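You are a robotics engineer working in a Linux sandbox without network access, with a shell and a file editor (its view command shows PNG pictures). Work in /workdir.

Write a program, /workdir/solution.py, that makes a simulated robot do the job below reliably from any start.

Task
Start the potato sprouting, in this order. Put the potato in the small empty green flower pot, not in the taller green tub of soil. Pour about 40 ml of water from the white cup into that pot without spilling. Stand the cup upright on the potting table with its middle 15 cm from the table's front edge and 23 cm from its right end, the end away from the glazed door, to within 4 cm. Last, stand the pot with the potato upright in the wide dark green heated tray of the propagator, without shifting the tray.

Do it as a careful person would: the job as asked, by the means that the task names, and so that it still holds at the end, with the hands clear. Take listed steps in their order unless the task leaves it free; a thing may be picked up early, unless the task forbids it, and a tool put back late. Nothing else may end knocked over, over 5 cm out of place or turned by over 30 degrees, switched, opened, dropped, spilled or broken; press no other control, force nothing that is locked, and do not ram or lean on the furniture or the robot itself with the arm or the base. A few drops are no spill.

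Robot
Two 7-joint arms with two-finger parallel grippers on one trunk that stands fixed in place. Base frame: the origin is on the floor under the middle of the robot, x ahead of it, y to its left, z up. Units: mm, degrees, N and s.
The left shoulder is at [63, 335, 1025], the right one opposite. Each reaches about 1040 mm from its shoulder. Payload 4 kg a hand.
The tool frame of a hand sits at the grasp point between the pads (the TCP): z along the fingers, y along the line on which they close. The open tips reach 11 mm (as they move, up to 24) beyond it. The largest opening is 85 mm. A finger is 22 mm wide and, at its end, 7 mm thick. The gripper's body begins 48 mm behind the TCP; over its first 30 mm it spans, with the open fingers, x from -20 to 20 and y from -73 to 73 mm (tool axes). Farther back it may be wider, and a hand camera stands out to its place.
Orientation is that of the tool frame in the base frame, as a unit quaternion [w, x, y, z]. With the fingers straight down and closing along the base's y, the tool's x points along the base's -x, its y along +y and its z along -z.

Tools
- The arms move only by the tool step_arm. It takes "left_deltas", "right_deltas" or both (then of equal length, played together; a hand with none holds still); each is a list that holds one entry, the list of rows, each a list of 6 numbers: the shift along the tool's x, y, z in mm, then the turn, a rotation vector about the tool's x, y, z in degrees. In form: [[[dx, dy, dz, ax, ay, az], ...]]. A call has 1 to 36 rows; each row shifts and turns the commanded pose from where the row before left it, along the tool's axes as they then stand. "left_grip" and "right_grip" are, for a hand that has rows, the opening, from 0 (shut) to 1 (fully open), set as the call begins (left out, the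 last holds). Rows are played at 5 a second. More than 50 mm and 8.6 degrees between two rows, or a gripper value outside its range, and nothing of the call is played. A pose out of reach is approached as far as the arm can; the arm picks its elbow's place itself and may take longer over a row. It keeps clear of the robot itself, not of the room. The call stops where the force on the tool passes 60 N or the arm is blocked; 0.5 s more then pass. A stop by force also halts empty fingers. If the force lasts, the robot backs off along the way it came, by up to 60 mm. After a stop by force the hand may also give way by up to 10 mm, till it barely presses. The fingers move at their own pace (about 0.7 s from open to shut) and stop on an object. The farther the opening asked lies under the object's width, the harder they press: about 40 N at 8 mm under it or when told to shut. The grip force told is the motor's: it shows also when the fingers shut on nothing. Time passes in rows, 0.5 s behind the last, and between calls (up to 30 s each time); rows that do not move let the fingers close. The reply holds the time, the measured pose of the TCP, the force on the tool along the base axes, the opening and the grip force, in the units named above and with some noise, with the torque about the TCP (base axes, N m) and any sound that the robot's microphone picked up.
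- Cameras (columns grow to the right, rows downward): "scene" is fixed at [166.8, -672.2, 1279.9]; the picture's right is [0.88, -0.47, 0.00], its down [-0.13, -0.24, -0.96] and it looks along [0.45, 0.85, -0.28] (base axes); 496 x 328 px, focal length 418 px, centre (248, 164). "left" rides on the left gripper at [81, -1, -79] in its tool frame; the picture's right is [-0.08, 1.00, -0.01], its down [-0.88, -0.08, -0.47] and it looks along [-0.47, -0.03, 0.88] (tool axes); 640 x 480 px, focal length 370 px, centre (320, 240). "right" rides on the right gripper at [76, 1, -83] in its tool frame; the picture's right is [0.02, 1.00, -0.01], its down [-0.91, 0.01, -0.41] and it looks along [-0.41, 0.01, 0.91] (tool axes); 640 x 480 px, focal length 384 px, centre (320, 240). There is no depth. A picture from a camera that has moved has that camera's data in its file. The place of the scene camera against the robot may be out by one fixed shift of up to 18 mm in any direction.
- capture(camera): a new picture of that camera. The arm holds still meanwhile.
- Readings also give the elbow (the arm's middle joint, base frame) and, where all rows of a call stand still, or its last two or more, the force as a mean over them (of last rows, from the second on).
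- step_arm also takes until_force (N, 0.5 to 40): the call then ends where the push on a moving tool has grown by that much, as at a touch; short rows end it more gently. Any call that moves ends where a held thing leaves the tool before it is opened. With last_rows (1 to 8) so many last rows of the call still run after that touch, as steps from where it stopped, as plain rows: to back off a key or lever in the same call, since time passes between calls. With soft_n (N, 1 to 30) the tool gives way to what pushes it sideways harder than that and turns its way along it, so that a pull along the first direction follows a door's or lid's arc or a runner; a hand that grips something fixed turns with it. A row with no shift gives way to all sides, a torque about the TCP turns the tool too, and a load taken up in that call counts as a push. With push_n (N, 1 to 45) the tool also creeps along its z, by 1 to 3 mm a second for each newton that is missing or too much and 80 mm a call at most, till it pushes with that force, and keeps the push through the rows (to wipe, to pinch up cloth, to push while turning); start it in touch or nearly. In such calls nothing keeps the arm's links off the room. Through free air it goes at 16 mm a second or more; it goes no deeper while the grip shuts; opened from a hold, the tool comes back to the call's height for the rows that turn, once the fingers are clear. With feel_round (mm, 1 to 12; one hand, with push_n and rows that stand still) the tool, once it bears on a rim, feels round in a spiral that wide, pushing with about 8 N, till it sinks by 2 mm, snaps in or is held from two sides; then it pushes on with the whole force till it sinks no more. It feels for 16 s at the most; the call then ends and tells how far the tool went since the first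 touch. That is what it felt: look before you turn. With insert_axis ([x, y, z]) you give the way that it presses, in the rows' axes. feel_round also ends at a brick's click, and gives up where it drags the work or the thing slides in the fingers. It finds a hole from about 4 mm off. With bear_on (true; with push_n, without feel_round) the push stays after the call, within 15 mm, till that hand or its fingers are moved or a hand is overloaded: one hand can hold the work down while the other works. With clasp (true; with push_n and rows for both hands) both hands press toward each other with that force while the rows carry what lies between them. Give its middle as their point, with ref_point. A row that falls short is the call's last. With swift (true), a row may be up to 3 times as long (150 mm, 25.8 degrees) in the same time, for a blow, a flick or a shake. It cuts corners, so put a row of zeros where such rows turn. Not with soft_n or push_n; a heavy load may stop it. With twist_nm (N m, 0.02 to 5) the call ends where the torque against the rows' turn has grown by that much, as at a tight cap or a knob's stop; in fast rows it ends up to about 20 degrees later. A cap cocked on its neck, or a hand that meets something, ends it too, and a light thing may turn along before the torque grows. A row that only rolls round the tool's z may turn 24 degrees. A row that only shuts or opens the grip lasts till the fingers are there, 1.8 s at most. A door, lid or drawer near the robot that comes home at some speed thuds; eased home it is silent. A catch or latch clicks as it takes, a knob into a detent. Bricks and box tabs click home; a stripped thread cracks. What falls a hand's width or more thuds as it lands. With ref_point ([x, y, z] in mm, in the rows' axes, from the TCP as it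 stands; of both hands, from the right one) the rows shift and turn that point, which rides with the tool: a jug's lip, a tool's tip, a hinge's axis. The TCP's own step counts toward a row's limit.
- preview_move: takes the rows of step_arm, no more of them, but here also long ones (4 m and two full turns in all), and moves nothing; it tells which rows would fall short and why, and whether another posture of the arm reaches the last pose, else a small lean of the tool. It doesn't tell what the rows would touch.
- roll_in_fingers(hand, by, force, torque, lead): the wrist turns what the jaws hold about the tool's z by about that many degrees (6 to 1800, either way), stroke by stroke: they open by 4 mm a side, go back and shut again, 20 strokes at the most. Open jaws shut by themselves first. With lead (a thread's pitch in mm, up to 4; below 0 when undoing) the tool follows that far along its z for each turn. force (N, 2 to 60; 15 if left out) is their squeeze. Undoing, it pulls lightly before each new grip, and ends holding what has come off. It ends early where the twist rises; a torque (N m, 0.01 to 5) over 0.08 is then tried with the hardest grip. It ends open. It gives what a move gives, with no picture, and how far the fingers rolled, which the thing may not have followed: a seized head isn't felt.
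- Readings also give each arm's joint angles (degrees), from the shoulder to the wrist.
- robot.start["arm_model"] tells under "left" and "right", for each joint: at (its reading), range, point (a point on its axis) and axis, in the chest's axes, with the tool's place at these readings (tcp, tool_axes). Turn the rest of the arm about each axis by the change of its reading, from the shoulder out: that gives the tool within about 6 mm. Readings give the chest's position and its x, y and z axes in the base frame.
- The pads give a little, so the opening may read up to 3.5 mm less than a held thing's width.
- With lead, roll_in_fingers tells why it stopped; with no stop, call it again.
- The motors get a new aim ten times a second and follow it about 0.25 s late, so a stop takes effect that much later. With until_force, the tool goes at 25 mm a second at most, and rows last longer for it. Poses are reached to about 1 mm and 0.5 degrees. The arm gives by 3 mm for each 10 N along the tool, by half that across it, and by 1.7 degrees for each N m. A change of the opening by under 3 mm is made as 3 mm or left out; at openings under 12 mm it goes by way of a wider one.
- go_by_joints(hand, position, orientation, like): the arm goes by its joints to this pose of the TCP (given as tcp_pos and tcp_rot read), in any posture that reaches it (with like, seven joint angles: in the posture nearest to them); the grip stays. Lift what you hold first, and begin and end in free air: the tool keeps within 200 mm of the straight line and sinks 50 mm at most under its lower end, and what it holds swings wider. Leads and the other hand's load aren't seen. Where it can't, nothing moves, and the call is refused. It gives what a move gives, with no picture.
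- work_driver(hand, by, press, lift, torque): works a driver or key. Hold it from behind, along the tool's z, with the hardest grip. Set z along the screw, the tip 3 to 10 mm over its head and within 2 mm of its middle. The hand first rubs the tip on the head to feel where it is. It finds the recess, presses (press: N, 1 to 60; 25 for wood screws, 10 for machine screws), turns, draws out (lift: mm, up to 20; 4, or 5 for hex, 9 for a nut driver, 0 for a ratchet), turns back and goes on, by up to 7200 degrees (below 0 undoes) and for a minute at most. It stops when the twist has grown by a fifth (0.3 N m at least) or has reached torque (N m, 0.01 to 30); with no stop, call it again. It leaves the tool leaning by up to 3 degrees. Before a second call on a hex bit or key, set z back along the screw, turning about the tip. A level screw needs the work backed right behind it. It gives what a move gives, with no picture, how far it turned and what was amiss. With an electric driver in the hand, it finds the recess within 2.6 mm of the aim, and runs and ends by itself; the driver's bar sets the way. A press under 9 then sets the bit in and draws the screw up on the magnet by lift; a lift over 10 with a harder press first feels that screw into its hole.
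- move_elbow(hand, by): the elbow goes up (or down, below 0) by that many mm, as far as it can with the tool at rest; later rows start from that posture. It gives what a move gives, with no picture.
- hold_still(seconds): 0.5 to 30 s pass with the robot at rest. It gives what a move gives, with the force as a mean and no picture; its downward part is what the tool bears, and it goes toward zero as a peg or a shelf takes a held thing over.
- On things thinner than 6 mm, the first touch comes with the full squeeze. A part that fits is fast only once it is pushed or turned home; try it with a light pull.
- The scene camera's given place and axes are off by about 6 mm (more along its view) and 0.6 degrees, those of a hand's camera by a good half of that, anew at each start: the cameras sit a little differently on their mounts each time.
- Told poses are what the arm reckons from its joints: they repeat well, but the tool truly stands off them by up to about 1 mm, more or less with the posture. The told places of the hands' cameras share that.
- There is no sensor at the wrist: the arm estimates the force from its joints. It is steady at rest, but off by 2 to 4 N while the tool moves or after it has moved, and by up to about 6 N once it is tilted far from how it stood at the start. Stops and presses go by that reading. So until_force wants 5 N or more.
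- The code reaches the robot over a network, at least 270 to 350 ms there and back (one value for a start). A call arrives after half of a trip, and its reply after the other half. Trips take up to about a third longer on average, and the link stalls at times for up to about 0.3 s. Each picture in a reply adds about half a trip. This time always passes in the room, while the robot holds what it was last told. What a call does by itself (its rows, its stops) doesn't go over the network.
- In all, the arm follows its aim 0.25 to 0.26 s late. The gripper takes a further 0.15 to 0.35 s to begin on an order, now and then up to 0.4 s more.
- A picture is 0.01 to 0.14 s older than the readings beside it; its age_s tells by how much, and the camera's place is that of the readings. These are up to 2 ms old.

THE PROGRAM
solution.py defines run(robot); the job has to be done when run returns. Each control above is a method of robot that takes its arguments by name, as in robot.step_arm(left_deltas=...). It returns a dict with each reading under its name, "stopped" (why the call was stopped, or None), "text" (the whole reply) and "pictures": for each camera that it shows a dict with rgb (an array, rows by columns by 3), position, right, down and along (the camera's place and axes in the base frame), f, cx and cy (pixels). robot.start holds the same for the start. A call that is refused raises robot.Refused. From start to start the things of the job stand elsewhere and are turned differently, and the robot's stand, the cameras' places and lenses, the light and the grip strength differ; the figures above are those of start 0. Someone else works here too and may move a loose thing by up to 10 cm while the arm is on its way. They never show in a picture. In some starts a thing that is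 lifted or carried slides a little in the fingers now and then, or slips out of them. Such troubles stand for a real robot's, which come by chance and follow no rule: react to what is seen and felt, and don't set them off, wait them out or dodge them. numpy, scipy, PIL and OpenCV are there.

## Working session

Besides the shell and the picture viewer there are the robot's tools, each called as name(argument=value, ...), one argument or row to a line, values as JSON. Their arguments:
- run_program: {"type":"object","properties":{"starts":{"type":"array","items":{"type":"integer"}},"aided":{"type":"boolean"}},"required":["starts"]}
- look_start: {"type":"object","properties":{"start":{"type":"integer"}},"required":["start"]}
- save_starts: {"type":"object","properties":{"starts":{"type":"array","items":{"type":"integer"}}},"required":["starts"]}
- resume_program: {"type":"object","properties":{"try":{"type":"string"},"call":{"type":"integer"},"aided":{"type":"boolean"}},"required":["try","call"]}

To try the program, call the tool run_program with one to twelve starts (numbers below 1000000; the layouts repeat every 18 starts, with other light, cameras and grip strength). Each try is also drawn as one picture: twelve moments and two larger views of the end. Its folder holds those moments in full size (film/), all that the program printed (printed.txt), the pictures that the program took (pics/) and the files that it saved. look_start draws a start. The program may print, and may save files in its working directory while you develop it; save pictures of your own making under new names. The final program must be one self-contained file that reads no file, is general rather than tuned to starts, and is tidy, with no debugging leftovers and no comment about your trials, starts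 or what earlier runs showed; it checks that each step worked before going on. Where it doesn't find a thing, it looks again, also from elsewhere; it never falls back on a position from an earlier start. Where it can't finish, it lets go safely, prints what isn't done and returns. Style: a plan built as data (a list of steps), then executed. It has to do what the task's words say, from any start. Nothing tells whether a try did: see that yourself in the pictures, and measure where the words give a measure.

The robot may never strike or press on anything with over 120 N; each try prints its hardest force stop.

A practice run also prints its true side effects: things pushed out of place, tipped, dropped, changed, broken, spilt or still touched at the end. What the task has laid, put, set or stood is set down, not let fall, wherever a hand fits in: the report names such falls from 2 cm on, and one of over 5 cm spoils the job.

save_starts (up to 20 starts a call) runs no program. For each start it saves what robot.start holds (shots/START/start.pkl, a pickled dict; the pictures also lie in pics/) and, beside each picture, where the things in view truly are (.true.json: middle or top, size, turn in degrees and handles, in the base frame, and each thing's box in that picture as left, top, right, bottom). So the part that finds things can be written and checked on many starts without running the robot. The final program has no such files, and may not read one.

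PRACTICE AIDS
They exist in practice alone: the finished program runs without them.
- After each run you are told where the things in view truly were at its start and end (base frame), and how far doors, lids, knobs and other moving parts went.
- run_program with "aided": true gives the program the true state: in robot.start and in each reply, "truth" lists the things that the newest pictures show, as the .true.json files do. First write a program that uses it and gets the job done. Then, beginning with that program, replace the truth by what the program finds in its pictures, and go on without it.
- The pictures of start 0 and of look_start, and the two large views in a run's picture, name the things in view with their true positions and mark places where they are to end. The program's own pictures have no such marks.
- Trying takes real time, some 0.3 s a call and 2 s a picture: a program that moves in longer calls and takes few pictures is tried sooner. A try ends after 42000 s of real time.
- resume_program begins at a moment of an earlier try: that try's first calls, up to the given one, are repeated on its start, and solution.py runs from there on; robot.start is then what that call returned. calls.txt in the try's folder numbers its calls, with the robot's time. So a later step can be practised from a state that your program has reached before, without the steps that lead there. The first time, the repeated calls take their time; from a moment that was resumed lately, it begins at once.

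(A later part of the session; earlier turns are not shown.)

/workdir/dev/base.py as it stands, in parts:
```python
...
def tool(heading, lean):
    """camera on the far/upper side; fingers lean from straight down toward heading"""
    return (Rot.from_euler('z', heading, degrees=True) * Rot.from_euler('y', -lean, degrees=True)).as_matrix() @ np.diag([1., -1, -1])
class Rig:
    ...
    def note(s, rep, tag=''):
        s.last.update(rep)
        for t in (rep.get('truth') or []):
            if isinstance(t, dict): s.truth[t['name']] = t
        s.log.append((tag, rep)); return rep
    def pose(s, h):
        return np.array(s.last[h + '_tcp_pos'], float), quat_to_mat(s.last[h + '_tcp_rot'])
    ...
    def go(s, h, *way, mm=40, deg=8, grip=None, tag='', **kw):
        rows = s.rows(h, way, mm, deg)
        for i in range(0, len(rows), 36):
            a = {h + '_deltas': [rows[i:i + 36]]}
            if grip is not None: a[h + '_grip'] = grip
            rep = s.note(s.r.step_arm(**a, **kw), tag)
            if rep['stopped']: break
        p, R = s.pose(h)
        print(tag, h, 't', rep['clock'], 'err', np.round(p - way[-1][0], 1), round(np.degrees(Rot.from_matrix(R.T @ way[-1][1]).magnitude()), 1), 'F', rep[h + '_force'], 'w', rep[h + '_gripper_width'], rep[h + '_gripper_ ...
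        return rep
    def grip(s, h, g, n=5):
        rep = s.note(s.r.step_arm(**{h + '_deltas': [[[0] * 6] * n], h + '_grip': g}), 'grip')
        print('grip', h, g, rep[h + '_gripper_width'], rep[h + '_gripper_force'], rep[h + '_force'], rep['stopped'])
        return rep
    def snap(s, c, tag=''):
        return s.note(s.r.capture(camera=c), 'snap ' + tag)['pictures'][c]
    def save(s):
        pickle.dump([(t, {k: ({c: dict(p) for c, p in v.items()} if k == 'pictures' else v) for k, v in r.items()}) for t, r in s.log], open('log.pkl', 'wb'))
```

View /tmp/m.png

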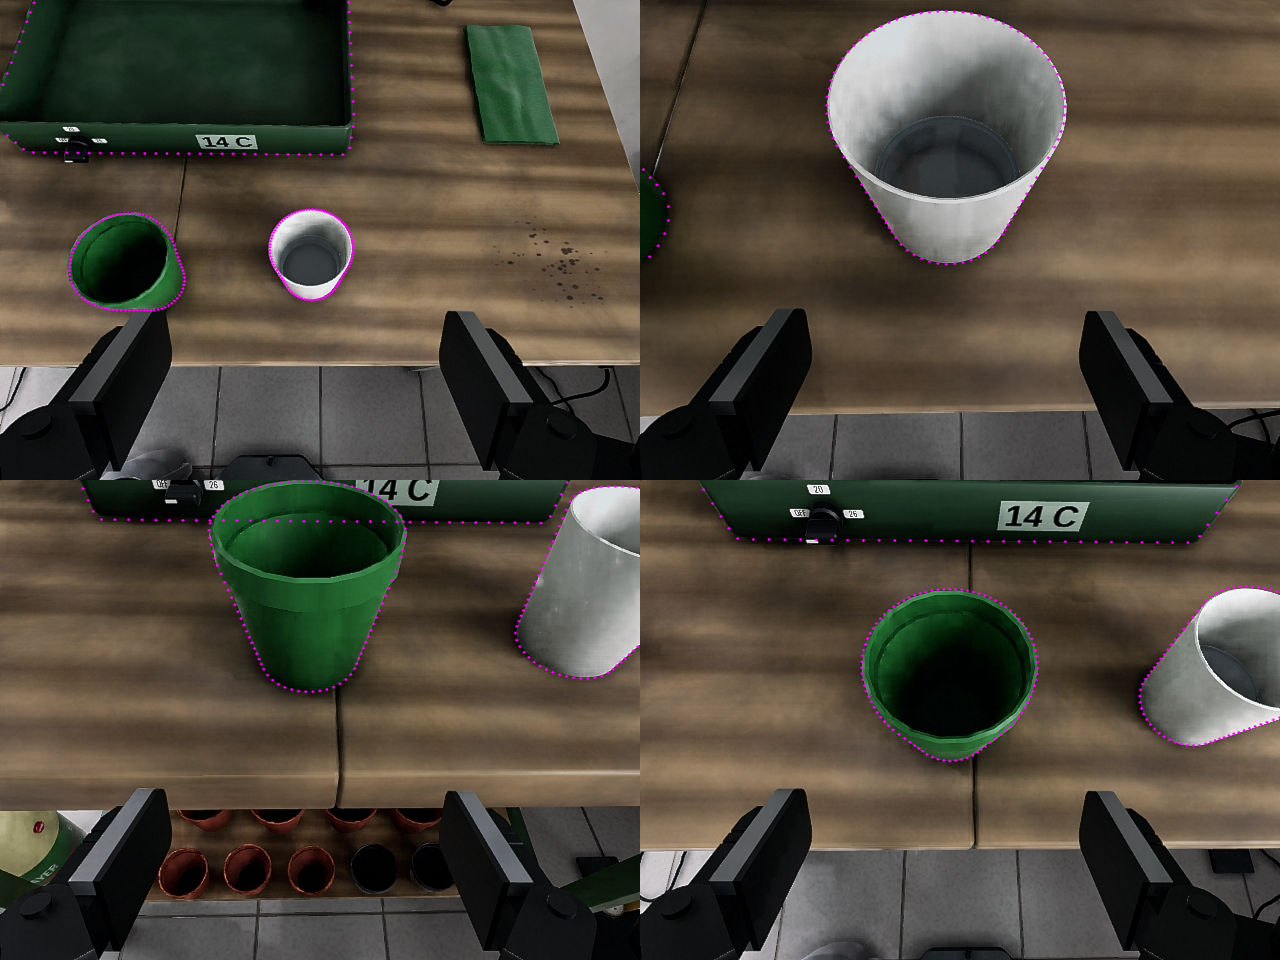

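```bash
cd /workdir; python3 - <<'E'
import re
s=open('dev/base.py').read()
s=s.replace("list(rep.get('pictures', {})), rep.get('sound'))","[l for l in rep['text'].split('\\n') if not l.startswith(('left','right','chest','clock'))])")
s+='''
def U(h): return np.array([np.cos(np.radians(h)), np.sin(np.radians(h)), 0])
Z = np.array([0, 0, 1.])
def RV(v): return Rot.from_rotvec(v, degrees=True).as_matrix()
'''
open('dev/base.py','w').write(s)
E
cat > dev/e2.py <<'E'
def run(robot):
    g = Rig(robot)
    T = g.truth
    z0 = T['potting table top']['top'][2]
    def foot(n): return np.r_[T[n]['centre'][:2], z0]
    def show(*ns): print('   TRUTH', [(n, T[n]['centre'], T[n]['yaw'], T[n]['tilt'], T[n]['foot_top_z'], set(T[n]) - {'name','centre','size','yaw','tilt','foot_top_z'}) for n in ns])
    try:
        pr, Rr = g.pose('right')
        g.go('right', ([340, -300, 1200], tool(90, 0)), ([340, -300, 1200], tool(0, 25)), tag='park')
        pl, Rl = g.pose('left')
        g.go('left', (pl, tool(-90, 0)), ([400, 200, 1180], tool(0, 25)), tag='flip'); g.snap('left')
        for k in range(2):
            h = (T['potato']['yaw'] + 110) % 180 - 110
            g.go('left', (foot('potato') + Z * 110, tool(h, 0)), tag='over'); g.snap('left'); show('potato')
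        g.go('left', (foot('potato') + Z * 36, tool(h, 0)), mm=20, grip=70/85, tag='down'); g.snap('left')
        g.grip('left', 48/85); g.snap('left'); show('potato')
        g.go('left', (foot('potato') + Z * 130, tool(h, 0)), mm=20, tag='up'); g.snap('left'); show('potato')
        for k in range(2):
            g.go('left', (foot('nursery pot') + Z * 130, tool(-30, 0)), tag='over pot'); g.snap('left'); show('potato', 'nursery pot')
        g.go('right', (foot('nursery pot') + [0, -200, 110], tool(90, 65)), tag='watch')
        g.go('left', (foot('nursery pot') + Z * 100, tool(-30, 0)), mm=10, tag='in')
        g.go('left', (foot('nursery pot') + Z * 50, tool(-30, 0)), mm=1.5, until_force=5, tag='in'); g.snap('left'); g.snap('right'); show('potato', 'nursery pot')
        p, R = g.pose('left')
        g.go('left', (p + Z * 5, R), tag='back')
        g.grip('left', (g.last['left_gripper_width'] + 5) / 85); g.snap('left'); show('potato', 'nursery pot')
        g.go('left', (p + Z * 70, R), mm=10, tag='out'); g.snap('left'); show('potato', 'nursery pot')
        g.go('left', (foot('nursery pot') + [-50, 150, 150], tool(-60, 30)), (foot('nursery pot') + [-80, 150, 90], tool(-60, 65)), grip=1, tag='watch')
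        H = 35; R = tool(H, 60)
        for k in range(2):
            c = foot('degreaser cup') + Z * 42
            g.go('right', (c - 90 * R[:, 2] + 30 * Z, R), tag='pre'); g.snap('right')
        g.go('right', (c - 60 * R[:, 2], R), (c, R), mm=15, tag='at'); g.snap('right'); show('degreaser cup')
        g.grip('right', 62/85); g.snap('right'); show('degreaser cup')
        g.go('right', (c + Z * 20, R), mm=5, tag='lift'); g.snap('right'); show('degreaser cup')
        pot = foot('nursery pot')
        def pour(t):
            Q = RV(U(H + 90) * t)
            back = np.interp(t, [0, 30, 55, 90], [70, 50, 22, 18]); up = np.interp(t, [0, 30, 55, 90], [92, 92, 92, 86])
            lip = pot - U(H) * back + Z * up
            return lip - Q @ (U(H) * 33.5 + Z * 28), Q @ R
        g.go('right', pour(0), mm=10, tag='by pot'); g.snap('right')
        t0 = 0
        for t in (30, 50, 56, 60, 64, 68, 72, 76, 0, 80, 0, 84, 0, 90, 0):
            g.go('right', *[pour(a) for a in np.linspace(t0, t, int(abs(t - t0) / 3) + 3)[1:]], tag='tilt %d' % t); t0 = t
            g.snap('left', str(t)); rep = g.note(robot.hold_still(seconds=3)); print([l for l in rep['text'].split('\n') if not l.startswith(('left','right','chest','clock'))], rep['right_mean force'])
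            g.snap('right', str(t)); show('degreaser cup')
        goal = np.array([557, -237, z0])
        g.go('right', (goal + Z * 62, R), mm=15, tag='carry')
        g.go('right', (goal + Z * 36, R), mm=1.5, until_force=5, tag='set'); g.snap('right'); show('degreaser cup')
        g.grip('right', 1); p, R = g.pose('right')
        g.go('right', (p - 90 * R[:, 2], R), mm=15, tag='off'); g.snap('right'); show('degreaser cup')
        g.go('right', ([380, -330, 1150], tool(30, 30)), tag='park')
        R = tool(-20, 50); c = foot('nursery pot') + Z * 42
        g.go('left', (c - 100 * R[:, 2] + 30 * Z, R), tag='pre'); g.snap('left')
        g.go('left', (c - 70 * R[:, 2], R), (c, R), mm=15, tag='at'); g.snap('left'); show('potato', 'nursery pot')
        g.grip('left', 67/85); g.snap('left'); show('potato', 'nursery pot')
        g.go('left', (c + Z * 65, R), mm=10, tag='lift'); g.snap('left'); show('potato', 'nursery pot')
        tr = np.array(T['propagator tray']['top'])
        g.go('left', (tr + Z * 103, R), mm=15, tag='carry'); g.snap('left'); g.snap('scene')
        g.go('left', (tr + Z * 55, R), mm=10, tag='lower')
        g.go('left', (tr + Z * 35, R), mm=1.5, until_force=5, tag='set'); g.snap('left'); show('potato', 'nursery pot')
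        g.grip('left', 1); p, R = g.pose('left')
        g.go('left', (p - 110 * R[:, 2], R), mm=15, tag='off'); g.snap('left'); show('potato', 'nursery pot')
    finally:
        g.save()
E
cat dev/base.py dev/e2.py > solution.py
```

```text
(no output)
```

run_program(
  starts=[0],
  aided=true,
)

```text
start 0: the program ran to its end; ended at 222 s after 125 calls; force stops 0; side effects: none; picture: runs/004_start0/film.png
truly, at the start (base frame, mm): potato middle [539.0, 281.0, 926.0], turned -36.0 degrees; nursery pot middle [499.0, 46.0, 938.0], turned 30.0 degrees; degreaser cup middle [511.0, -105.0, 938.0], turned 27.0 degrees; potting table top top [512.0, 32.0, 902.0], turned -89.0 degrees; propagator tray top [752.0, 35.0, 906.0], turned -89.0 degrees; grow light switch middle [710.0, -95.0, 1245.0], turned to -14.0 degrees (shut -14.0, open 14.0); clay pot middle [539.0, 417.0, 956.0], turned -77.0 degrees; propagator heat dial middle [629.0, 134.0, 928.0], turned to 0.0 degrees (shut 0.0, open 180.0)
truly, at the end (base frame, mm): potato middle [514.0, 61.0, 959.0], turned -40.0 degrees; nursery pot middle [513.0, 60.0, 938.0], turned 24.0 degrees; degreaser cup middle [580.0, -221.0, 938.0], turned 23.0 degrees; potting table top top [512.0, 32.0, 902.0], turned -89.0 degrees; propagator tray top [752.0, 35.0, 906.0], turned -89.0 degrees; propagator heat dial middle [629.0, 134.0, 928.0], turned to 0.0 degrees (shut 0.0, open 180.0); heated propagator middle [762.0, 36.0, 1080.0], turned -89.0 degrees; grow light switch middle [710.0, -95.0, 1245.0], turned to -14.0 degrees (shut -14.0, open 14.0); heated propagator cord middle [900.0, -214.0, 938.0]; tub of potting soil middle [769.0, 422.0, 962.0], turned -55.0 degrees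; clay pot middle [539.0, 417.0, 956.0], turned -77.0 degrees; garden rag middle [756.0, -340.0, 904.0], its own corners [[666.0, -300.0, 903.0], [667.0, -301.0, 905.0], [844.0, -302.0, 905.0], [845.0, -300.0, 903.0]], 57% lying open
truly, parts that move: grow light switch turns from -14 (shut) to 14 (open) degrees: -14 at the start, -14 to -14 on the way, -14 at the end; propagator heat dial turns from 0 (shut) to 180 (open) degrees: 0 at the start, 0 to 0 on the way, 0 at the end; key safe door turns from 0 (shut) to 110 (open) degrees: 0 at the start, 0 to 0 on the way, 0 at the end
9.9, 83.9, 137.8, -50.8, -45.6, 117.5] None ['stops so far: 2']
   TRUTH [('degreaser cup', [580.0, -221.0, 938.0], 23.0, 0, [902.0, 973.0], set())]
grip right 1 85.1 0.0 [-2.1, -2.0, 7.7] None
off right t 188.2 err [-0.7  0.8  0.6] 0.1 F [-3.3, -2.6, 6.6] w 85.1 0.1 J [99.6, -70.5, 75.6, 143.1, -66.6, -35.1, 124.1] None ['stops so far: 2']
   TRUTH [('degreaser cup', [580.0, -221.0, 938.0], 23.0, 0, [902.0, 973.0], set())]
park right t 191.7 err [ 0.5  0.2 -0.1] 0.1 F [-0.2, -0.9, 5.1] w 85.1 0.0 J [88.2, -47.1, 39.0, 108.7, -141.3, -80.3, 161.4] None ['stops so far: 2']
pre left t 195.0 err [ -5.2  26.4 -11.4] 10.1 F [-1.1, -1.2, -0.9] w 85.1 0.1 J [-100.6, 3.3, -127.0, 140.3, -173.1, 11.7, 176.5] None ['stops so far: 2']
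at left t 197.0 err [-70.1  45.   73.3] 7.8 F [-2.3, -1.6, -0.8] w 85.1 0.1 J [-99.5, -1.0, -126.6, 139.3, -174.6, 12.5, 173.5] None ['stops so far: 2']
   TRUTH [('potato', [514.0, 61.0, 959.0], -40.0, 11, [929.0, 989.0], set()), ('nursery pot', [513.0, 60.0, 938.0], 24.0, 0, [902.0, 974.0], set())]
grip left 0.788235294117647 67.2 0.1 [-2.2, -1.6, -1.0] None
   TRUTH [('potato', [514.0, 61.0, 959.0], -40.0, 11, [929.0, 989.0], set()), ('nursery pot', [513.0, 60.0, 938.0], 24.0, 0, [902.0, 974.0], set())]
lift left t 202.9 err [ 0.   0.2 -0.3] 0.2 F [-1.2, -1.3, -1.1] w 67.2 0.0 J [-106.1, -15.8, -132.9, 124.5, -161.7, 4.9, 148.0] None ['stops so far: 2']
   TRUTH [('potato', [514.0, 61.0, 959.0], -40.0, 11, [929.0, 989.0], set()), ('nursery pot', [513.0, 60.0, 938.0], 24.0, 0, [902.0, 974.0], set())]
carry left t 207.9 err [-0.5 -0.9  0.1] 1.2 F [-1.6, -1.4, -0.6] w 67.2 0.1 J [-155.2, -35.5, -176.4, 85.3, -173.1, -9.0, 170.3] None ['stops so far: 2']
lower left t 210.7 err [-1.6 -0.9  9.5] 1.1 F [-1.5, -1.2, -1.4] w 67.2 0.1 J [-154.5, -38.4, -175.3, 88.0, -171.6, -3.5, 168.1] None ['stops so far: 2']
set left t 215.7 err [-0.8 -0.7 -0.5] 0.8 F [-1.7, -1.2, -1.3] w 67.2 0.1 J [-154.6, -41.0, -175.1, 89.2, -170.0, 0.0, 166.7] None ['stops so far: 2']
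   TRUTH [('potato', [514.0, 61.0, 959.0], -40.0, 11, [929.0, 989.0], set()), ('nursery pot', [513.0, 60.0, 938.0], 24.0, 0, [902.0, 974.0], set())]
grip left 1 85.1 0.0 [-1.7, -1.2, -1.2] None
off left t 221.1 err [2.  2.  0.5] 0.4 F [-0.5, -0.8, -1.6] w 85.1 0.1 J [-154.9, -25.9, -176.2, 101.5, -167.8, -3.1, 165.6] None ['stops so far: 2']
   TRUTH [('potato', [514.0, 61.0, 959.0], -40.0, 11, [929.0, 989.0], set()), ('nursery pot', [513.0, 60.0, 938.0], 24.0, 0, [902.0, 974.0], set())]
```

```bash
cd /workdir/runs/004_start0; sed -e "s/, set()//g; s/\.0\b//g; s/'stops so far: .'//; s/degreaser //; s/nursery //" printed.txt | head -92 | cut -c1-260
```

```text
park right t 5.6 err [ 0.2  0.2 -0.5] 0.2 F [-0.5, -1.7, 2] w 85.1 0.1 J [-1.6, -21.7, -6.3, 99.6, -0.2, 77.1, -4.6] None []
flip left t 11.2 err [ 0.2 -0.1 -0.3] 0.2 F [-1.1, -0.6, -1.1] w 85.1 0 J [20.5, -9.2, -8.6, 95.4, 11.1, 71.8, -30.9] None []
over left t 14.6 err [-0.1  0.   0.8] 0.2 F [-0.2, 1, 0.4] w 85.1 0.1 J [9.1, 25, 5.1, 80.5, -2, 74.6, 32.1] None []
   TRUTH [('potato', [539, 281, 926], -36, 3, [900, 952])]
over left t 16.9 err [-0.3  0.  -0.4] 0.2 F [-0.1, 0.4, 0.6] w 85.1 0.1 J [9, 25, 5, 80.7, -2, 74.4, 32.1] None []
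   TRUTH [('potato', [539, 281, 926], -36, 3, [900, 952])]
down left t 19 err [-0.6  0.2 -0.6] 0.4 F [-1.8, 0.3, -0.3] w 70.4 0.1 J [8.3, 28.9, 4.4, 88.8, -2.7, 62.6, 32.8] None []
grip left 0.5647058823529412 52.9 14.9 [-1.9, 0.4, -0.7] None
   TRUTH [('potato', [539, 281, 926], -36, 3, [900, 952])]
up left t 24 err [ 0.8 -1.1  0.3] 0.3 F [-0.8, -0.2, -0.4] w 52.9 15.8 J [8.7, 24.4, 4.4, 77.8, -1.7, 77.8, 31.6] None []
   TRUTH [('potato', [540, 280, 1020], -36, 3, [994, 1045])]
over pot left t 26.5 err [-0.8  0.3 -0.1] 0.4 F [-1.2, -0.6, -1.1] w 52.9 15 J [33.4, 30.3, 1, 68.2, -0.5, 81.7, -2.3] None []
   TRUTH [('potato', [498, 46, 1020], -30, 3, [994, 1046]), ('pot', [499, 46, 938], 30, 0, [902, 974])]
over pot left t 28.1 err [0.1 0.3 0.2] 0.5 F [-0.8, -0.7, -0.4] w 52.9 15.8 J [33.2, 29.9, 1, 68.8, -0.5, 80.9, -2.1] None []
   TRUTH [('potato', [499, 46, 1020], -30, 3, [994, 1046]), ('pot', [499, 46, 938], 30, 0, [902, 974])]
watch right t 32.5 err [-0.4  0.6  0.7] 0.3 F [-1.6, -0.8, 3.3] w 85.1 0 J [124.8, -54.9, 111, 104.4, -20.5, 49.5, 102.8] None []
in left t 34.2 err [0. 0. 0.] 0.4 F [-1.1, -1.2, -1.4] w 52.9 15.5 J [33.2, 30.8, 0.9, 72.8, -0.5, 76.1, -2.6] None []
in left t 37.6 err [ 0.7 -0.6 36.4] 0.4 F [-2.2, -0.3, 1.6] w 52.9 15.3 J [33.2, 31.9, 0.8, 73.7, -0.5, 74.7, -2.7] stopped in row 13 (left hand): the force on the tool changed by as much as was asked; the commanded pose now lies on the row's line, as far alon
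   TRUTH [('potato', [500, 45, 976], -30, 3, [950, 1002]), ('pot', [499, 46, 938], 30, 0, [902, 974])]
back left t 39.6 err [-0.5  0.2 -0.1] 0.1 F [-1.3, 0.2, -2.2] w 52.9 15.7 J [33.2, 31.6, 0.8, 73.2, -0.5, 75.4, -2.7] None []
grip left 0.6811764705882353 58 0.2 [-1.9, 0.1, -0.6] None
   TRUTH [('potato', [499, 46, 959], -33, 11, [929, 989]), ('pot', [498, 45, 938], 31, 0, [902, 974])]
out left t 44.4 err [-0.1  0.  -0.2] 0.3 F [-0.6, 0, 0.1] w 57.5 0.1 J [33.2, 30, 0.8, 63.9, -0.5, 86.1, -2.9] None []
   TRUTH [('potato', [499, 46, 959], -33, 11, [929, 989]), ('pot', [498, 45, 938], 31, 0, [902, 974])]
watch left t 48.7 err [0.7 0.7 0.2] 0.4 F [-1.8, -1.1, -0.6] w 85.1 0 J [-56.3, 24.9, -37.9, 140.6, -84.2, 49.3, 158] None []
pre right t 51.6 err [ 9.7 -1.2 -0.8] 9.9 F [-2.3, -1.7, 7.5] w 85.1 0.1 J [116.8, -58.8, 71.5, 145.2, -60.3, -37, 102.4] None []
pre right t 53.1 err [ 9.7 -1.1 -0.7] 9.8 F [-2.4, -1.7, 7.8] w 85.1 0 J [117.3, -59.7, 70.8, 145.2, -61.3, -38.3, 103.4] None []
at right t 54.6 err [-53.4 -45.   73.4] 9.3 F [-2.4, -2.5, 6.9] w 85.1 0.2 J [118.6, -61, 69.4, 144.9, -63.8, -41, 104.8] None []
   TRUTH [('cup', [511, -105, 938], 27, 0, [902, 973])]
grip right 0.7294117647058823 62.1 0 [-2.4, -2.3, 6.9] None
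   TRUTH [('cup', [511, -105, 938], 27, 0, [902, 973])]
lift right t 62.7 err [-0.6 -0.5  7. ] 1.1 F [-4.6, -2.4, 16.6] w 64.9 9.2 J [153.6, -93.5, 59.1, 143.8, -52.5, -96.5, 110.4] None []
   TRUTH [('cup', [530, -91, 938], 23, 0, [902, 973])]
by pot right t 64.9 err [ 81.  -73.1   5.7] 1.3 F [-2.9, -1.5, 4.8] w 63.7 4.2 J [164.2, -99.1, 50.2, 144.9, -52.1, -110.9, 114.2] stopped in row 4 (right hand): the arm was blocked; the commanded pose is now the measured one ['the right upper arm leant on som
tilt 30 right t 66.5 err [ 72.6 -81.2  -9.6] 31 F [-2.4, -2, 6.3] w 63.7 4.2 J [165.5, -99.1, 48.4, 145, -52.3, -113.3, 114.8] stopped in row 1 (right hand): the arm was blocked; the commanded pose is now the measured one ['the right upper arm leant on somethi
[] [-2.43, -1.94, 6.45]
   TRUTH [('cup', [517, -75, 949], 22, 1, [913, 985])]
tilt 50 right t 74.6 err [ 0.1 -0.3  0. ] 0.9 F [0.3, -0.8, -0.5] w 63.7 4.1 J [175.5, -47.4, 92.6, 90.9, -124.2, -80.6, 129.5] None []
[] [-0.21, -0.68, -0.6]
   TRUTH [('cup', [437, 2, 962], 17, 46, [908, 1015])]
tilt 56 right t 81.2 err [-3.8 -5.1 -3.6] 6.4 F [0.4, 0.7, 0.7] w 63.7 4.2 J [175.5, -48.8, 91.1, 90.1, -123.3, -82.3, 129.3] None []
[] [0.22, 0.69, 0.62]
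   TRUTH [('cup', [439, 2, 962], 17, 47, [909, 1016])]
tilt 60 right t 87 err [-5.3 -5.9 -6.1] 10.3 F [0.2, 0.7, 0.6] w 63.7 3.8 J [175.5, -48.8, 91.1, 90.1, -123.4, -82.4, 129.3] None []
[] [0.2, 0.68, 0.65]
   TRUTH [('cup', [439, 2, 962], 17, 46, [909, 1016])]
tilt 64 right t 92.8 err [-6.6 -6.8 -8.2] 14.3 F [0.2, 0.6, 0.6] w 63.7 3.9 J [175.5, -48.8, 91.1, 90.1, -123.4, -82.4, 129.3] None []
[] [0.15, 0.7, 0.66]
   TRUTH [('cup', [439, 2, 962], 17, 46, [909, 1015])]
tilt 68 right t 98.6 err [ -8.   -7.8 -10.2] 18.3 F [0.1, 0.7, 0.7] w 63.7 4 J [175.5, -48.8, 91.1, 90.1, -123.4, -82.4, 129.3] None []
[] [0.15, 0.69, 0.62]
   TRUTH [('cup', [439, 2, 962], 17, 46, [909, 1015])]
tilt 72 right t 104.5 err [ -9.7  -9.  -12.2] 22.3 F [0.2, 0.6, 0.6] w 63.7 3.8 J [175.5, -48.8, 91.1, 90.1, -123.4, -82.4, 129.3] None []
[] [0.2, 0.7, 0.64]
   TRUTH [('cup', [439, 2, 962], 17, 46, [909, 1015])]
tilt 76 right t 110.3 err [-11.5 -10.2 -14. ] 26.3 F [0.2, 0.6, 0.6] w 63.7 4.1 J [175.5, -48.8, 91.1, 90.1, -123.4, -82.4, 129.3] None []
[] [0.2, 0.65, 0.66]
   TRUTH [('cup', [439, 2, 962], 17, 46, [909, 1015])]
tilt 0 right t 116.1 err [28.4 17.7 36.1] 49.7 F [0.3, 0.6, 0.6] w 63.7 4.1 J [175.5, -48.8, 91.1, 90.1, -123.4, -82.4, 129.3] None []
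[] [0.23, 0.64, 0.63]
   TRUTH [('cup', [439, 2, 962], 17, 46, [909, 1015])]
tilt 80 right t 126.7 err [-14.8 -10.5 -17.3] 30.8 F [0.4, -1.4, -0.9] w 63.7 3.6 J [175.3, -48.8, 90.8, 91, -122.9, -81.7, 128.9] None []
[] [0.41, -1.41, -0.82]
   TRUTH [('cup', [440, 5, 959], 19, 40, [907, 1012])]
tilt 0 right t 132.5 err [27.1 18.7 34.7] 49.1 F [0.4, -1.5, -0.7] w 63.7 3.3 J [175.3, -48.7, 90.8, 91, -122.9, -81.6, 128.9] None []
[] [0.45, -1.41, -0.74]
   TRUTH [('cup', [440, 5, 959], 19, 40, [907, 1012])]
tilt 84 right t 145.4 err [ -2.8 -17.8  -7.8] 32.8 F [0.6, -0.5, 1] w 63.2 3.8 J [175.1, -49.9, 90.7, 85.7, -124.9, -85.2, 130.9] None []
[] [0.5, -0.53, 1.07]
   TRUTH [('cup', [453, -1, 970], 17, 42, [917, 1022])]
tilt 0 right t 151.3 err [41.  12.9 45.5] 51.5 F [0.4, -0.3, 1] w 63.2 3.1 J [175.1, -49.9, 90.7, 85.8, -124.9, -85.2, 130.9] None []
[] [0.42, -0.53, 1.07]
   TRUTH [('cup', [453, 0, 970], 17, 42, [917, 1022])]
tilt 90 right t 163.5 err [-17.2 -15.8 -18.8] 40.9 F [0.5, -0.2, 0.2] w 63.2 2.7 J [175.1, -49.1, 90.3, 90.6, -122.5, -82.3, 128.3] None []
[] [0.44, -0.24, 0.1]
   TRUTH [('cup', [444, 4, 960], 19, 38, [908, 1013])]
tilt 0 right t 169.3 err [29.8 17.3 36.7] 49.1 F [0.5, -0.3, 0.2] w 63.2 2.8 J [175.1, -49.1, 90.3, 90.6, -122.5, -82.3, 128.3] None []
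[] [0.44, -0.22, 0.1]
   TRUTH [('cup', [444, 4, 960], 19, 38, [908, 1013])]
carry right t 178.7 err [ 0.1 -0.4  1.2] 0.2 F [-3.1, -0.9, 6.4] w 62.8 1.9 J [115.5, -75, 80.9, 136.3, -57, -43.4, 118.5] stopped in row 18 (right hand): the held thing left the tool; the commanded pose is now the measured one [, 'stopped in row 18 (right han
set right t 183.3 err [ 0.  -0.1  1.3] 0.3 F [-2.4, -1.9, 8.2] w 62.3 0 J [116.5, -79.9, 83.9, 137.8, -50.8, -45.6, 117.5] None []
   TRUTH [('cup', [580, -221, 938], 23, 0, [902, 973])]
grip right 1 85.1 0 [-2.1, -2, 7.7] None
off right t 188.2 err [-0.7  0.8  0.6] 0.1 F [-3.3, -2.6, 6.6] w 85.1 0.1 J [99.6, -70.5, 75.6, 143.1, -66.6, -35.1, 124.1] None []
   TRUTH [('cup', [580, -221, 938], 23, 0, [902, 973])]
park right t 191.7 err [ 0.5  0.2 -0.1] 0.1 F [-0.2, -0.9, 5.1] w 85.1 0 J [88.2, -47.1, 39, 108.7, -141.3, -80.3, 161.4] None []
pre left t 195 err [ -5.2  26.4 -11.4] 10.1 F [-1.1, -1.2, -0.9] w 85.1 0.1 J [-100.6, 3.3, -127, 140.3, -173.1, 11.7, 176.5] None []
at left t 197 err [-70.1  45.   73.3] 7.8 F [-2.3, -1.6, -0.8] w 85.1 0.1 J [-99.5, -1, -126.6, 139.3, -174.6, 12.5, 173.5] None []
   TRUTH [('potato', [514, 61, 959], -40, 11, [929, 989]), ('pot', [513, 60, 938], 24, 0, [902, 974])]
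grip left 0.788235294117647 67.2 0.1 [-2.2, -1.6, -1] None
   TRUTH [('potato', [514, 61, 959], -40, 11, [929, 989]), ('pot', [513, 60, 938], 24, 0, [902, 974])]
lift left t 202.9 err [ 0.   0.2 -0.3] 0.2 F [-1.2, -1.3, -1.1] w 67.2 0 J [-106.1, -15.8, -132.9, 124.5, -161.7, 4.9, 148] None []
```

View /workdir/runs/004_start0/film.png

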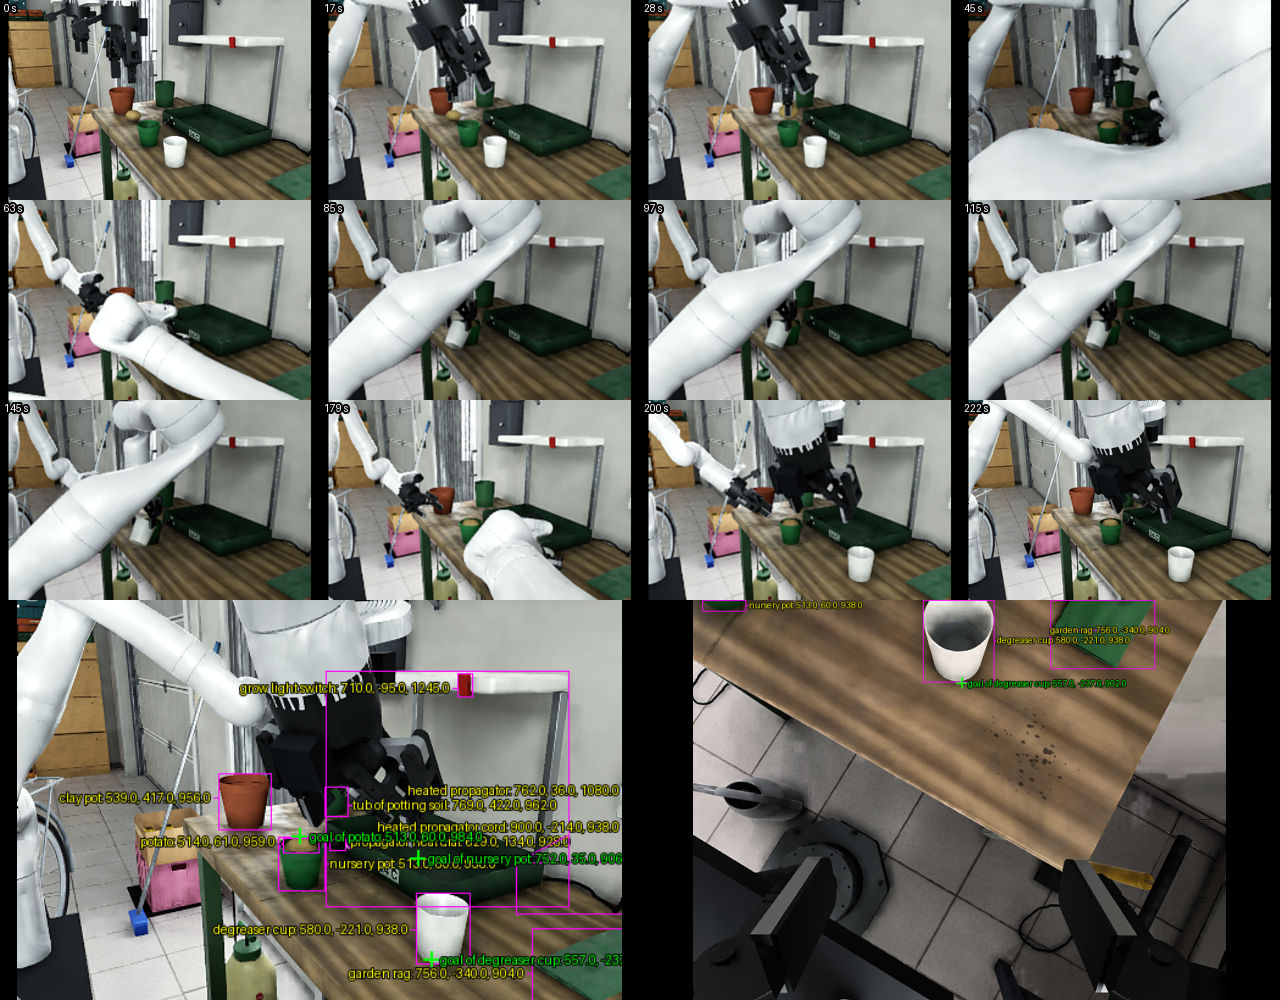

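```bash
cd /workdir; python3 - <<'E'
s=open('dev/base.py').read()
s=s.replace("'J', rep[h + '_joint angles'], rep['stopped'],","'J', np.round(rep[h + '_joint angles']).astype(int), 'E', int(rep[h + '_elbow'][2]), (rep['stopped'] or '')[:60],").replace("if not l.startswith(('left','right','chest','clock'))])","if not l.startswith(('left','right','chest','clock','stop'))])")
open('dev/base.py','w').write(s)
E
cat > dev/e2.py <<'E'
def run(robot):
    g = Rig(robot)
    T = g.truth
    z0 = T['potting table top']['top'][2]
    def foot(n): return np.r_[T[n]['centre'][:2], z0]
    def show(*ns): print('   TRUTH', [(n[-6:], T[n]['centre'], T[n]['yaw'], T[n]['tilt']) for n in ns])
    try:
        pr, Rr = g.pose('right')
        g.go('right', ([340, -300, 1200], tool(90, 0)), ([450, -380, 1200], tool(0, 25)), tag='corner'); g.snap('right')
        g.go('right', ([300, -520, 1200], tool(-30, 0)), tag='park')
        pl, Rl = g.pose('left')
        g.go('left', (pl, tool(-90, 0)), ([400, 200, 1180], tool(0, 25)), tag='flip'); g.snap('left')
        h = (T['potato']['yaw'] + 110) % 180 - 110
        g.go('left', (foot('potato') + Z * 110, tool(h, 0)), tag='over'); g.snap('left')
        g.go('left', (foot('potato') + Z * 39, tool(h, 0)), mm=20, grip=70/85, tag='down')
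        g.grip('left', 45/85)
        g.go('left', (foot('potato') + Z * 130, tool(h, 0)), mm=20, tag='up')
        g.go('left', (foot('nursery pot') + Z * 130, tool(-20, 0)), tag='over pot'); g.snap('left')
        g.go('left', (foot('nursery pot') + Z * 100, tool(-20, 0)), mm=10, tag='in')
        g.go('left', (foot('nursery pot') + Z * 88, tool(-20, 0)), mm=1.5, until_force=5, tag='in'); g.snap('left'); show('potato', 'nursery pot')
        g.grip('left', (g.last['left_gripper_width'] + 2) / 85); g.snap('left'); show('potato', 'nursery pot')
        p, R = g.pose('left')
        g.go('left', (p + Z * 70, R), mm=10, tag='out'); g.snap('left'); show('potato', 'nursery pot')
        L = 55; R = tool(-35, L)
        c = foot('degreaser cup') + Z * 42
        g.go('left', (c - 80 * R[:, 2] + 60 * Z, R), grip=1, tag='pre'); g.snap('left')
        c = foot('degreaser cup') + Z * 42
        g.go('left', (c - 60 * R[:, 2], R), (c, R), mm=15, tag='at'); g.snap('left'); show('degreaser cup')
        g.grip('left', 57/85); g.snap('left'); show('degreaser cup')
        g.go('left', (c + Z * 20, R), mm=5, tag='lift'); g.snap('left'); show('degreaser cup')
        pot = foot('nursery pot'); H = 70; B = 30
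        def pour(t):
            Q = RV(U(H + 90) * t)
            back = np.interp(t, [0, 30, 55, 90], [70, 50, 28, 24]); up = np.interp(t, [0, 30, 55, 90], [92, 92, 92, 88])
            lip = pot - U(H) * back + Z * up
            return lip - Q @ (U(H) * 33.5 + Z * 28), Q @ tool(H - B, L)
        g.go('left', pour(0), mm=10, deg=4, tag='by pot'); g.snap('left')
        t0 = 0
        for t in (30, 50, 58, 62, 66, 70, 74, 0, 78, 0, 82, 0, 88, 0):
            g.go('left', *[pour(a) for a in np.linspace(t0, t, int(abs(t - t0) / 3) + 3)[1:]], tag='tilt %d' % t); t0 = t
            g.snap('left', str(t))
            if t > 55: g.snap('scene'); rep = g.note(robot.hold_still(seconds=3)); print([l for l in rep['text'].split('\n') if not l.startswith(('left','right','chest','clock'))], rep['left_mean force']); g.snap('left', str(t))
            show('degreaser cup')
        goal = np.array([557, -237, z0]); R = tool(-40, L)
        g.go('left', (goal + Z * 62, R), mm=15, deg=4, tag='carry')
        g.go('left', (goal + Z * 36, R), mm=1.5, until_force=5, tag='set'); g.snap('left'); show('degreaser cup')
        g.grip('left', 1); p, R = g.pose('left')
        g.go('left', (p - 90 * R[:, 2], R), mm=15, tag='off'); g.snap('left'); show('degreaser cup')
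        g.go('left', (p - 90 * R[:, 2] + 100 * Z, R), ([400, 0, 1150], tool(-40, 20)), ([330, 400, 1200], tool(10, 0)), tag='park')
        R = tool(35, 50); c = foot('nursery pot') + Z * 40
        g.go('right', ([400, -250, 1180], tool(15, 15)), (c - 100 * R[:, 2] + 30 * Z, R), tag='pre'); g.snap('right')
        c = foot('nursery pot') + Z * 40
        g.go('right', (c - 70 * R[:, 2], R), (c, R), mm=15, tag='at'); g.snap('right'); show('potato', 'nursery pot')
        g.grip('right', 66/85); g.snap('right'); show('potato', 'nursery pot')
        g.go('right', (c + Z * 65, R), mm=10, tag='lift'); g.snap('right'); show('potato', 'nursery pot')
        tr = np.array(T['propagator tray']['top'])
        g.go('right', (tr + Z * 103, R), mm=15, tag='carry'); g.snap('right'); g.snap('scene')
        g.go('right', (tr + Z * 55, R), mm=10, tag='lower')
        g.go('right', (tr + Z * 32, R), mm=1.5, until_force=5, tag='set'); g.snap('right'); show('potato', 'nursery pot')
        g.grip('right', 1); p, R = g.pose('right')
        g.go('right', (p - 110 * R[:, 2], R), mm=15, tag='off'); g.snap('right'); show('potato', 'nursery pot')
    finally:
        g.save()
E
cat dev/base.py dev/e2.py > solution.py
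```

```text
(no output)
```

run_program(
  starts=[0],
  aided=true,
)

```text
start 0: the program ran to its end; ended at 211 s after 105 calls; force stops 0; side effects: nursery pot tipped; spilled 55 ml or g; nursery pot was dropped, not set down; something was spilt; picture: runs/005_start0/film.png
truly, at the start (base frame, mm): potato middle [539.0, 281.0, 926.0], turned -36.0 degrees; nursery pot middle [499.0, 46.0, 938.0], turned 30.0 degrees; degreaser cup middle [511.0, -105.0, 938.0], turned 27.0 degrees; potting table top top [512.0, 32.0, 902.0], turned -89.0 degrees; propagator tray top [752.0, 35.0, 906.0], turned -89.0 degrees; grow light switch middle [710.0, -95.0, 1245.0], turned to -14.0 degrees (shut -14.0, open 14.0); clay pot middle [539.0, 417.0, 956.0], turned -77.0 degrees; propagator heat dial middle [629.0, 134.0, 928.0], turned to 0.0 degrees (shut 0.0, open 180.0)
truly, at the end (base frame, mm): potato middle [530.0, 30.0, 924.0], turned -62.0 degrees; nursery pot middle [511.0, -36.0, 935.0], turned -37.0 degrees; degreaser cup middle [543.0, -227.0, 938.0], turned 87.0 degrees; propagator tray top [752.0, 35.0, 906.0], turned -89.0 degrees; propagator heat dial middle [629.0, 134.0, 928.0], turned to 0.0 degrees (shut 0.0, open 180.0); heated propagator middle [762.0, 36.0, 1080.0], turned -89.0 degrees; grow light switch middle [710.0, -95.0, 1245.0], turned to -14.0 degrees (shut -14.0, open 14.0); heated propagator cord middle [900.0, -214.0, 938.0]; clay pot middle [539.0, 417.0, 956.0], turned -77.0 degrees; garden rag middle [756.0, -340.0, 904.0], its own corners [[666.0, -300.0, 903.0], [667.0, -301.0, 905.0], [844.0, -302.0, 905.0], [845.0, -300.0, 903.0]], 57% lying open; tub of potting soil middle [769.0, 422.0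, 962.0], turned -55.0 degrees
truly, parts that move: grow light switch turns from -14 (shut) to 14 (open) degrees: -14 at the start, -14 to -14 on the way, -14 at the end; propagator heat dial turns from 0 (shut) to 180 (open) degrees: 0 at the start, 0 to 0 on the way, 0 at the end; key safe door turns from 0 (shut) to 110 (open) degrees: 0 at the start, 0 to 0 on the way, 0 at the end
147.3 err [ 0.9  0.3 -1. ] 0.4 F [-1.4, -0.8, -2.4] w 65.1 31.6 J [ 32  22  -2 101 -52  33 -55] E 1415  []
[] [-1.48, -0.95, -2.34]
   TRUTH [('er cup', [455.0, -123.0, 1037.0], 160.0, 89)]
tilt 0 left t 159.6 err [ 0.4 -0.  -0.1] 0.2 F [1.3, -1.7, -0.7] w 65.1 32.1 J [  84   64   38   44   20   91 -104] E 1203  []
   TRUTH [('er cup', [439.0, -165.0, 946.0], 167.0, 1)]
carry left t 165.1 err [-0.6 -0.4  0.7] 0.2 F [-0.6, -0.4, -1.1] w 64.9 32.3 J [ 75  43  36  93  56  -9 -78] E 1329  []
set left t 167.9 err [-0.2 -0.5 19.8] 0.2 F [-1.0, -1.1, -0.7] w 65.1 32.8 J [ 75  44  37  93  54 -10 -78] E 1323 stopped in row 10 (left hand): the force on the tool changed []
   TRUTH [('er cup', [543.0, -227.0, 938.0], 87.0, 1)]
grip left 1 85.1 0.3 [-0.5, -1.2, -1.4] None
off left t 172.7 err [ 0.1  0.8 -0.1] 0.2 F [0.2, -1.1, -0.9] w 85.1 0.1 J [ 84  32  42 105  52  -8 -73] E 1377  []
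   TRUTH [('er cup', [543.0, -227.0, 938.0], 87.0, 0)]
park left t 178.3 err [ 2.7 -0.3  2.4] 0.4 F [0.1, -0.9, 0.2] w 85.1 0.1 J [ -2  -4  12  81   1 103   4] E 1445  []
pre right t 183.3 err [-0.2 -0.3 -0.6] 0.3 F [-2.1, -2.6, 6.6] w 85.1 0.1 J [ 65  -8  32 138 -34  -1  39] E 1442  []
at right t 186.8 err [1.2 0.  0.3] 0.4 F [-1.4, -2.3, 5.1] w 85.1 0.4 J [166 -27 128 137 -27 -29  41] E 1402  []
   TRUTH [('potato', [515.0, 19.0, 925.0], -111.0, 124), ('ry pot', [501.0, -46.0, 936.0], -18.0, 81)]
grip right 0.7764705882352941 66.5 0.0 [-1.6, -1.9, 4.7] None
   TRUTH [('potato', [530.0, 30.0, 924.0], -62.0, 127), ('ry pot', [512.0, -36.0, 935.0], -37.0, 82)]
lift right t 192.4 err [-0.2 -0.4  0.1] 0.2 F [-0.6, -2.9, 7.1] w 66.5 0.0 J [158 -13 124 131 -31 -10  40] E 1437  []
   TRUTH [('potato', [530.0, 30.0, 924.0], -62.0, 127), ('ry pot', [511.0, -36.0, 935.0], -37.0, 82)]
carry right t 197.8 err [0.1 0.2 0. ] 0.3 F [-2.5, -0.9, 5.5] w 66.5 0.0 J [ 173  -53  119   79 -102  -31  138] E 1284  []
lower right t 200.7 err [-0.3 -0.1  0. ] 0.4 F [-1.4, -2.3, 5.2] w 66.5 0.1 J [175 -54 125  82 -93 -25 128] E 1276  []
set right t 204.7 err [ 0.  -0.2  0. ] 0.2 F [-2.3, -4.3, 6.7] w 66.5 0.0 J [175 -55 127  83 -88 -23 123] E 1268  []
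   TRUTH [('potato', [530.0, 30.0, 924.0], -62.0, 127), ('ry pot', [511.0, -36.0, 935.0], -37.0, 82)]
grip right 1 85.1 0.1 [-2.3, -4.3, 6.7] None
off right t 210.1 err [-0.2  0.1  0.4] 0.0 F [-2.3, -1.5, 5.6] w 85.1 0.1 J [165 -42 120  97 -95 -23 123] E 1340  []
   TRUTH [('potato', [530.0, 30.0, 924.0], -62.0, 127), ('ry pot', [511.0, -36.0, 935.0], -37.0, 82)]
```

```bash
cd /workdir/runs/005_start0; sed -e "s/\.0\b//g" printed.txt | head -42 | cut -c1-200
```

```text
corner right t 5.5 err [-0.4  0.1 -0.1] 0.3 F [-1.6, -1.7, 2.2] w 85.1 0.1 J [ 3 -7 12 90 -2 73  9] E 1442  []
park right t 8.2 err [ 0.1  0.1 -1. ] 0.2 F [0.7, -0.8, 0.7] w 85.1 0 J [-10  -1  28  79   0 102   8] E 1446  []
flip left t 13.8 err [-0.3  0.7 -0.1] 0.2 F [-1.3, -0.7, 0.6] w 85.1 0.1 J [ 20  -9  -9  96  11  72 -31] E 1439  []
over left t 17.2 err [-0.7 -0.9  0.3] 0.3 F [0.3, -0.4, 0] w 85.1 0.1 J [ 9 25  5 80 -2 75 32] E 1406  []
down left t 20.1 err [1.1 1.1 0.8] 0.1 F [1.2, -0.6, 0.1] w 70.4 0.1 J [ 8 29  4 88 -2 63 33] E 1394  []
grip left 0.5294117647058824 52.4 29.7 [1.3, -0.3, 0.1] None
up left t 24.9 err [-0.2  0.1 -1.1] 0.1 F [0.3, -0.4, -0.9] w 52.4 30.6 J [ 8 24  4 78 -2 78 32] E 1407  []
over pot left t 27 err [-0.6 -0.6 -0.9] 0.3 F [-0.7, 0.9, -1.4] w 52.4 30.4 J [ 34  30   3  68  -2  81 -11] E 1387  []
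in left t 29.1 err [0.3 0.9 0.4] 0.6 F [-0.4, -1.3, -0.8] w 52.4 30.2 J [ 35  31   3  72  -1  77 -12] E 1385  []
in left t 31.7 err [0.3 0.4 2.4] 0.5 F [-0.1, 0, 2.4] w 52.4 30.6 J [ 34  31   3  74  -2  75 -11] E 1384  []
   TRUTH [('potato', [498, 46, 976], -20, 7), ('ry pot', [499, 46, 938], 29, 0)]
grip left 0.64 54.1 0 [-1.1, -0.4, -1.3] None
   TRUTH [('potato', [500, 46, 952], -20, 33), ('ry pot', [499, 46, 938], 30, 0)]
out left t 36.7 err [0.1 0.  0.6] 0.2 F [-1, -0.1, -2.4] w 54.1 0 J [ 34  30   3  64  -2  86 -11] E 1389  []
   TRUTH [('potato', [500, 46, 1022], -19, 33), ('ry pot', [500, 46, 1009], 30, 0)]
pre left t 40.3 err [-0.6 -0.5 -1.2] 0.1 F [-0.7, -1.6, -0.8] w 85.1 0 J [106  19  67 122  51  -8 -68] E 1421  []
at left t 44.6 err [ 1.2 -0.3  5.3] 0.2 F [-2.1, 0.3, 7.6] w 85.1 0.6 J [ 75  45  45  98  52 -17 -79] E 1318  []
   TRUTH [('er cup', [572, -153, 938], 91, 0)]
grip left 0.6705882352941176 83.3 26.8 [-1, -0.5, 6.3] None
   TRUTH [('er cup', [573, -152, 938], 91, 0)]
lift left t 49.2 err [-0.8  0.1 -5.5] 0.4 F [-2, 0.5, -2.9] w 82.8 26.6 J [ 75  44  45  99  53 -16 -78] E 1325  []
   TRUTH [('er cup', [571, -152, 947], 92, 1)]
by pot left t 54.5 err [0.4 0.9 0.1] 0.5 F [0.4, -1.9, -1.2] w 82.3 27 J [  86   65   43   44   16   90 -102] E 1199  []
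tilt 30 left t 58.2 err [0.3 0.  0.7] 0.2 F [-1.5, -1.9, -1.8] w 82.3 27.5 J [  83   44   38   66    5   67 -105] E 1322  []
   TRUTH [('er cup', [434, -165, 988], 166, 30)]
tilt 50 left t 61.1 err [-0.  -0.4 -0.1] 0.4 F [-0.2, -0.3, -2.4] w 82.1 26.9 J [ 75  32  32  81  -4  51 -99] E 1381  []
   TRUTH [('er cup', [441, -146, 1012], 164, 50)]
tilt 58 left t 63.3 err [0.3 0.4 0.3] 0.1 F [-1.4, -1.9, -1.4] w 81.7 26.9 J [ 70  27  28  86 -11  45 -94] E 1396  []
[] [-1.17, -1.88, -1.45]
   TRUTH [('er cup', [444, -138, 1021], 163, 58)]
tilt 62 left t 69.9 err [ 0.2 -0.  -0.1] 0.2 F [-1.5, -1.3, -0.1] w 81.2 26.9 J [ 66  26  26  88 -15  42 -91] E 1402  []
[] [-1.5, -1.32, -0.17]
   TRUTH [('er cup', [444, -137, 1024], 162, 62)]
tilt 66 left t 76.7 err [ 0.2  0.1 -0.2] 0.2 F [-1.3, -0.7, -1] w 79.1 28.3 J [ 63  24  23  90 -19  40 -88] E 1406  []
[] [-1.46, -0.73, -0.92]
   TRUTH [('er cup', [445, -135, 1026], 162, 66)]
tilt 70 left t 83.4 err [-0.1  0.3  0.4] 0.1 F [-1.3, -0.9, -1.3] w 78 28.6 J [ 58  23  20  92 -24  38 -82] E 1410  []
[] [-0.82, -1.12, -1.21]
   TRUTH [('er cup', [447, -132, 1030], 161, 71)]
tilt 74 left t 90.1 err [-0.6 -0.1 -0.4] 0.4 F [-1.2, -0.8, -1.3] w 75.9 29.7 J [ 54  22  16  95 -30  36 -77] E 1413  []
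[] [-1.03, -0.76, -1.44]
   TRUTH [('er cup', [448, -130, 1033], 161, 75)]
```

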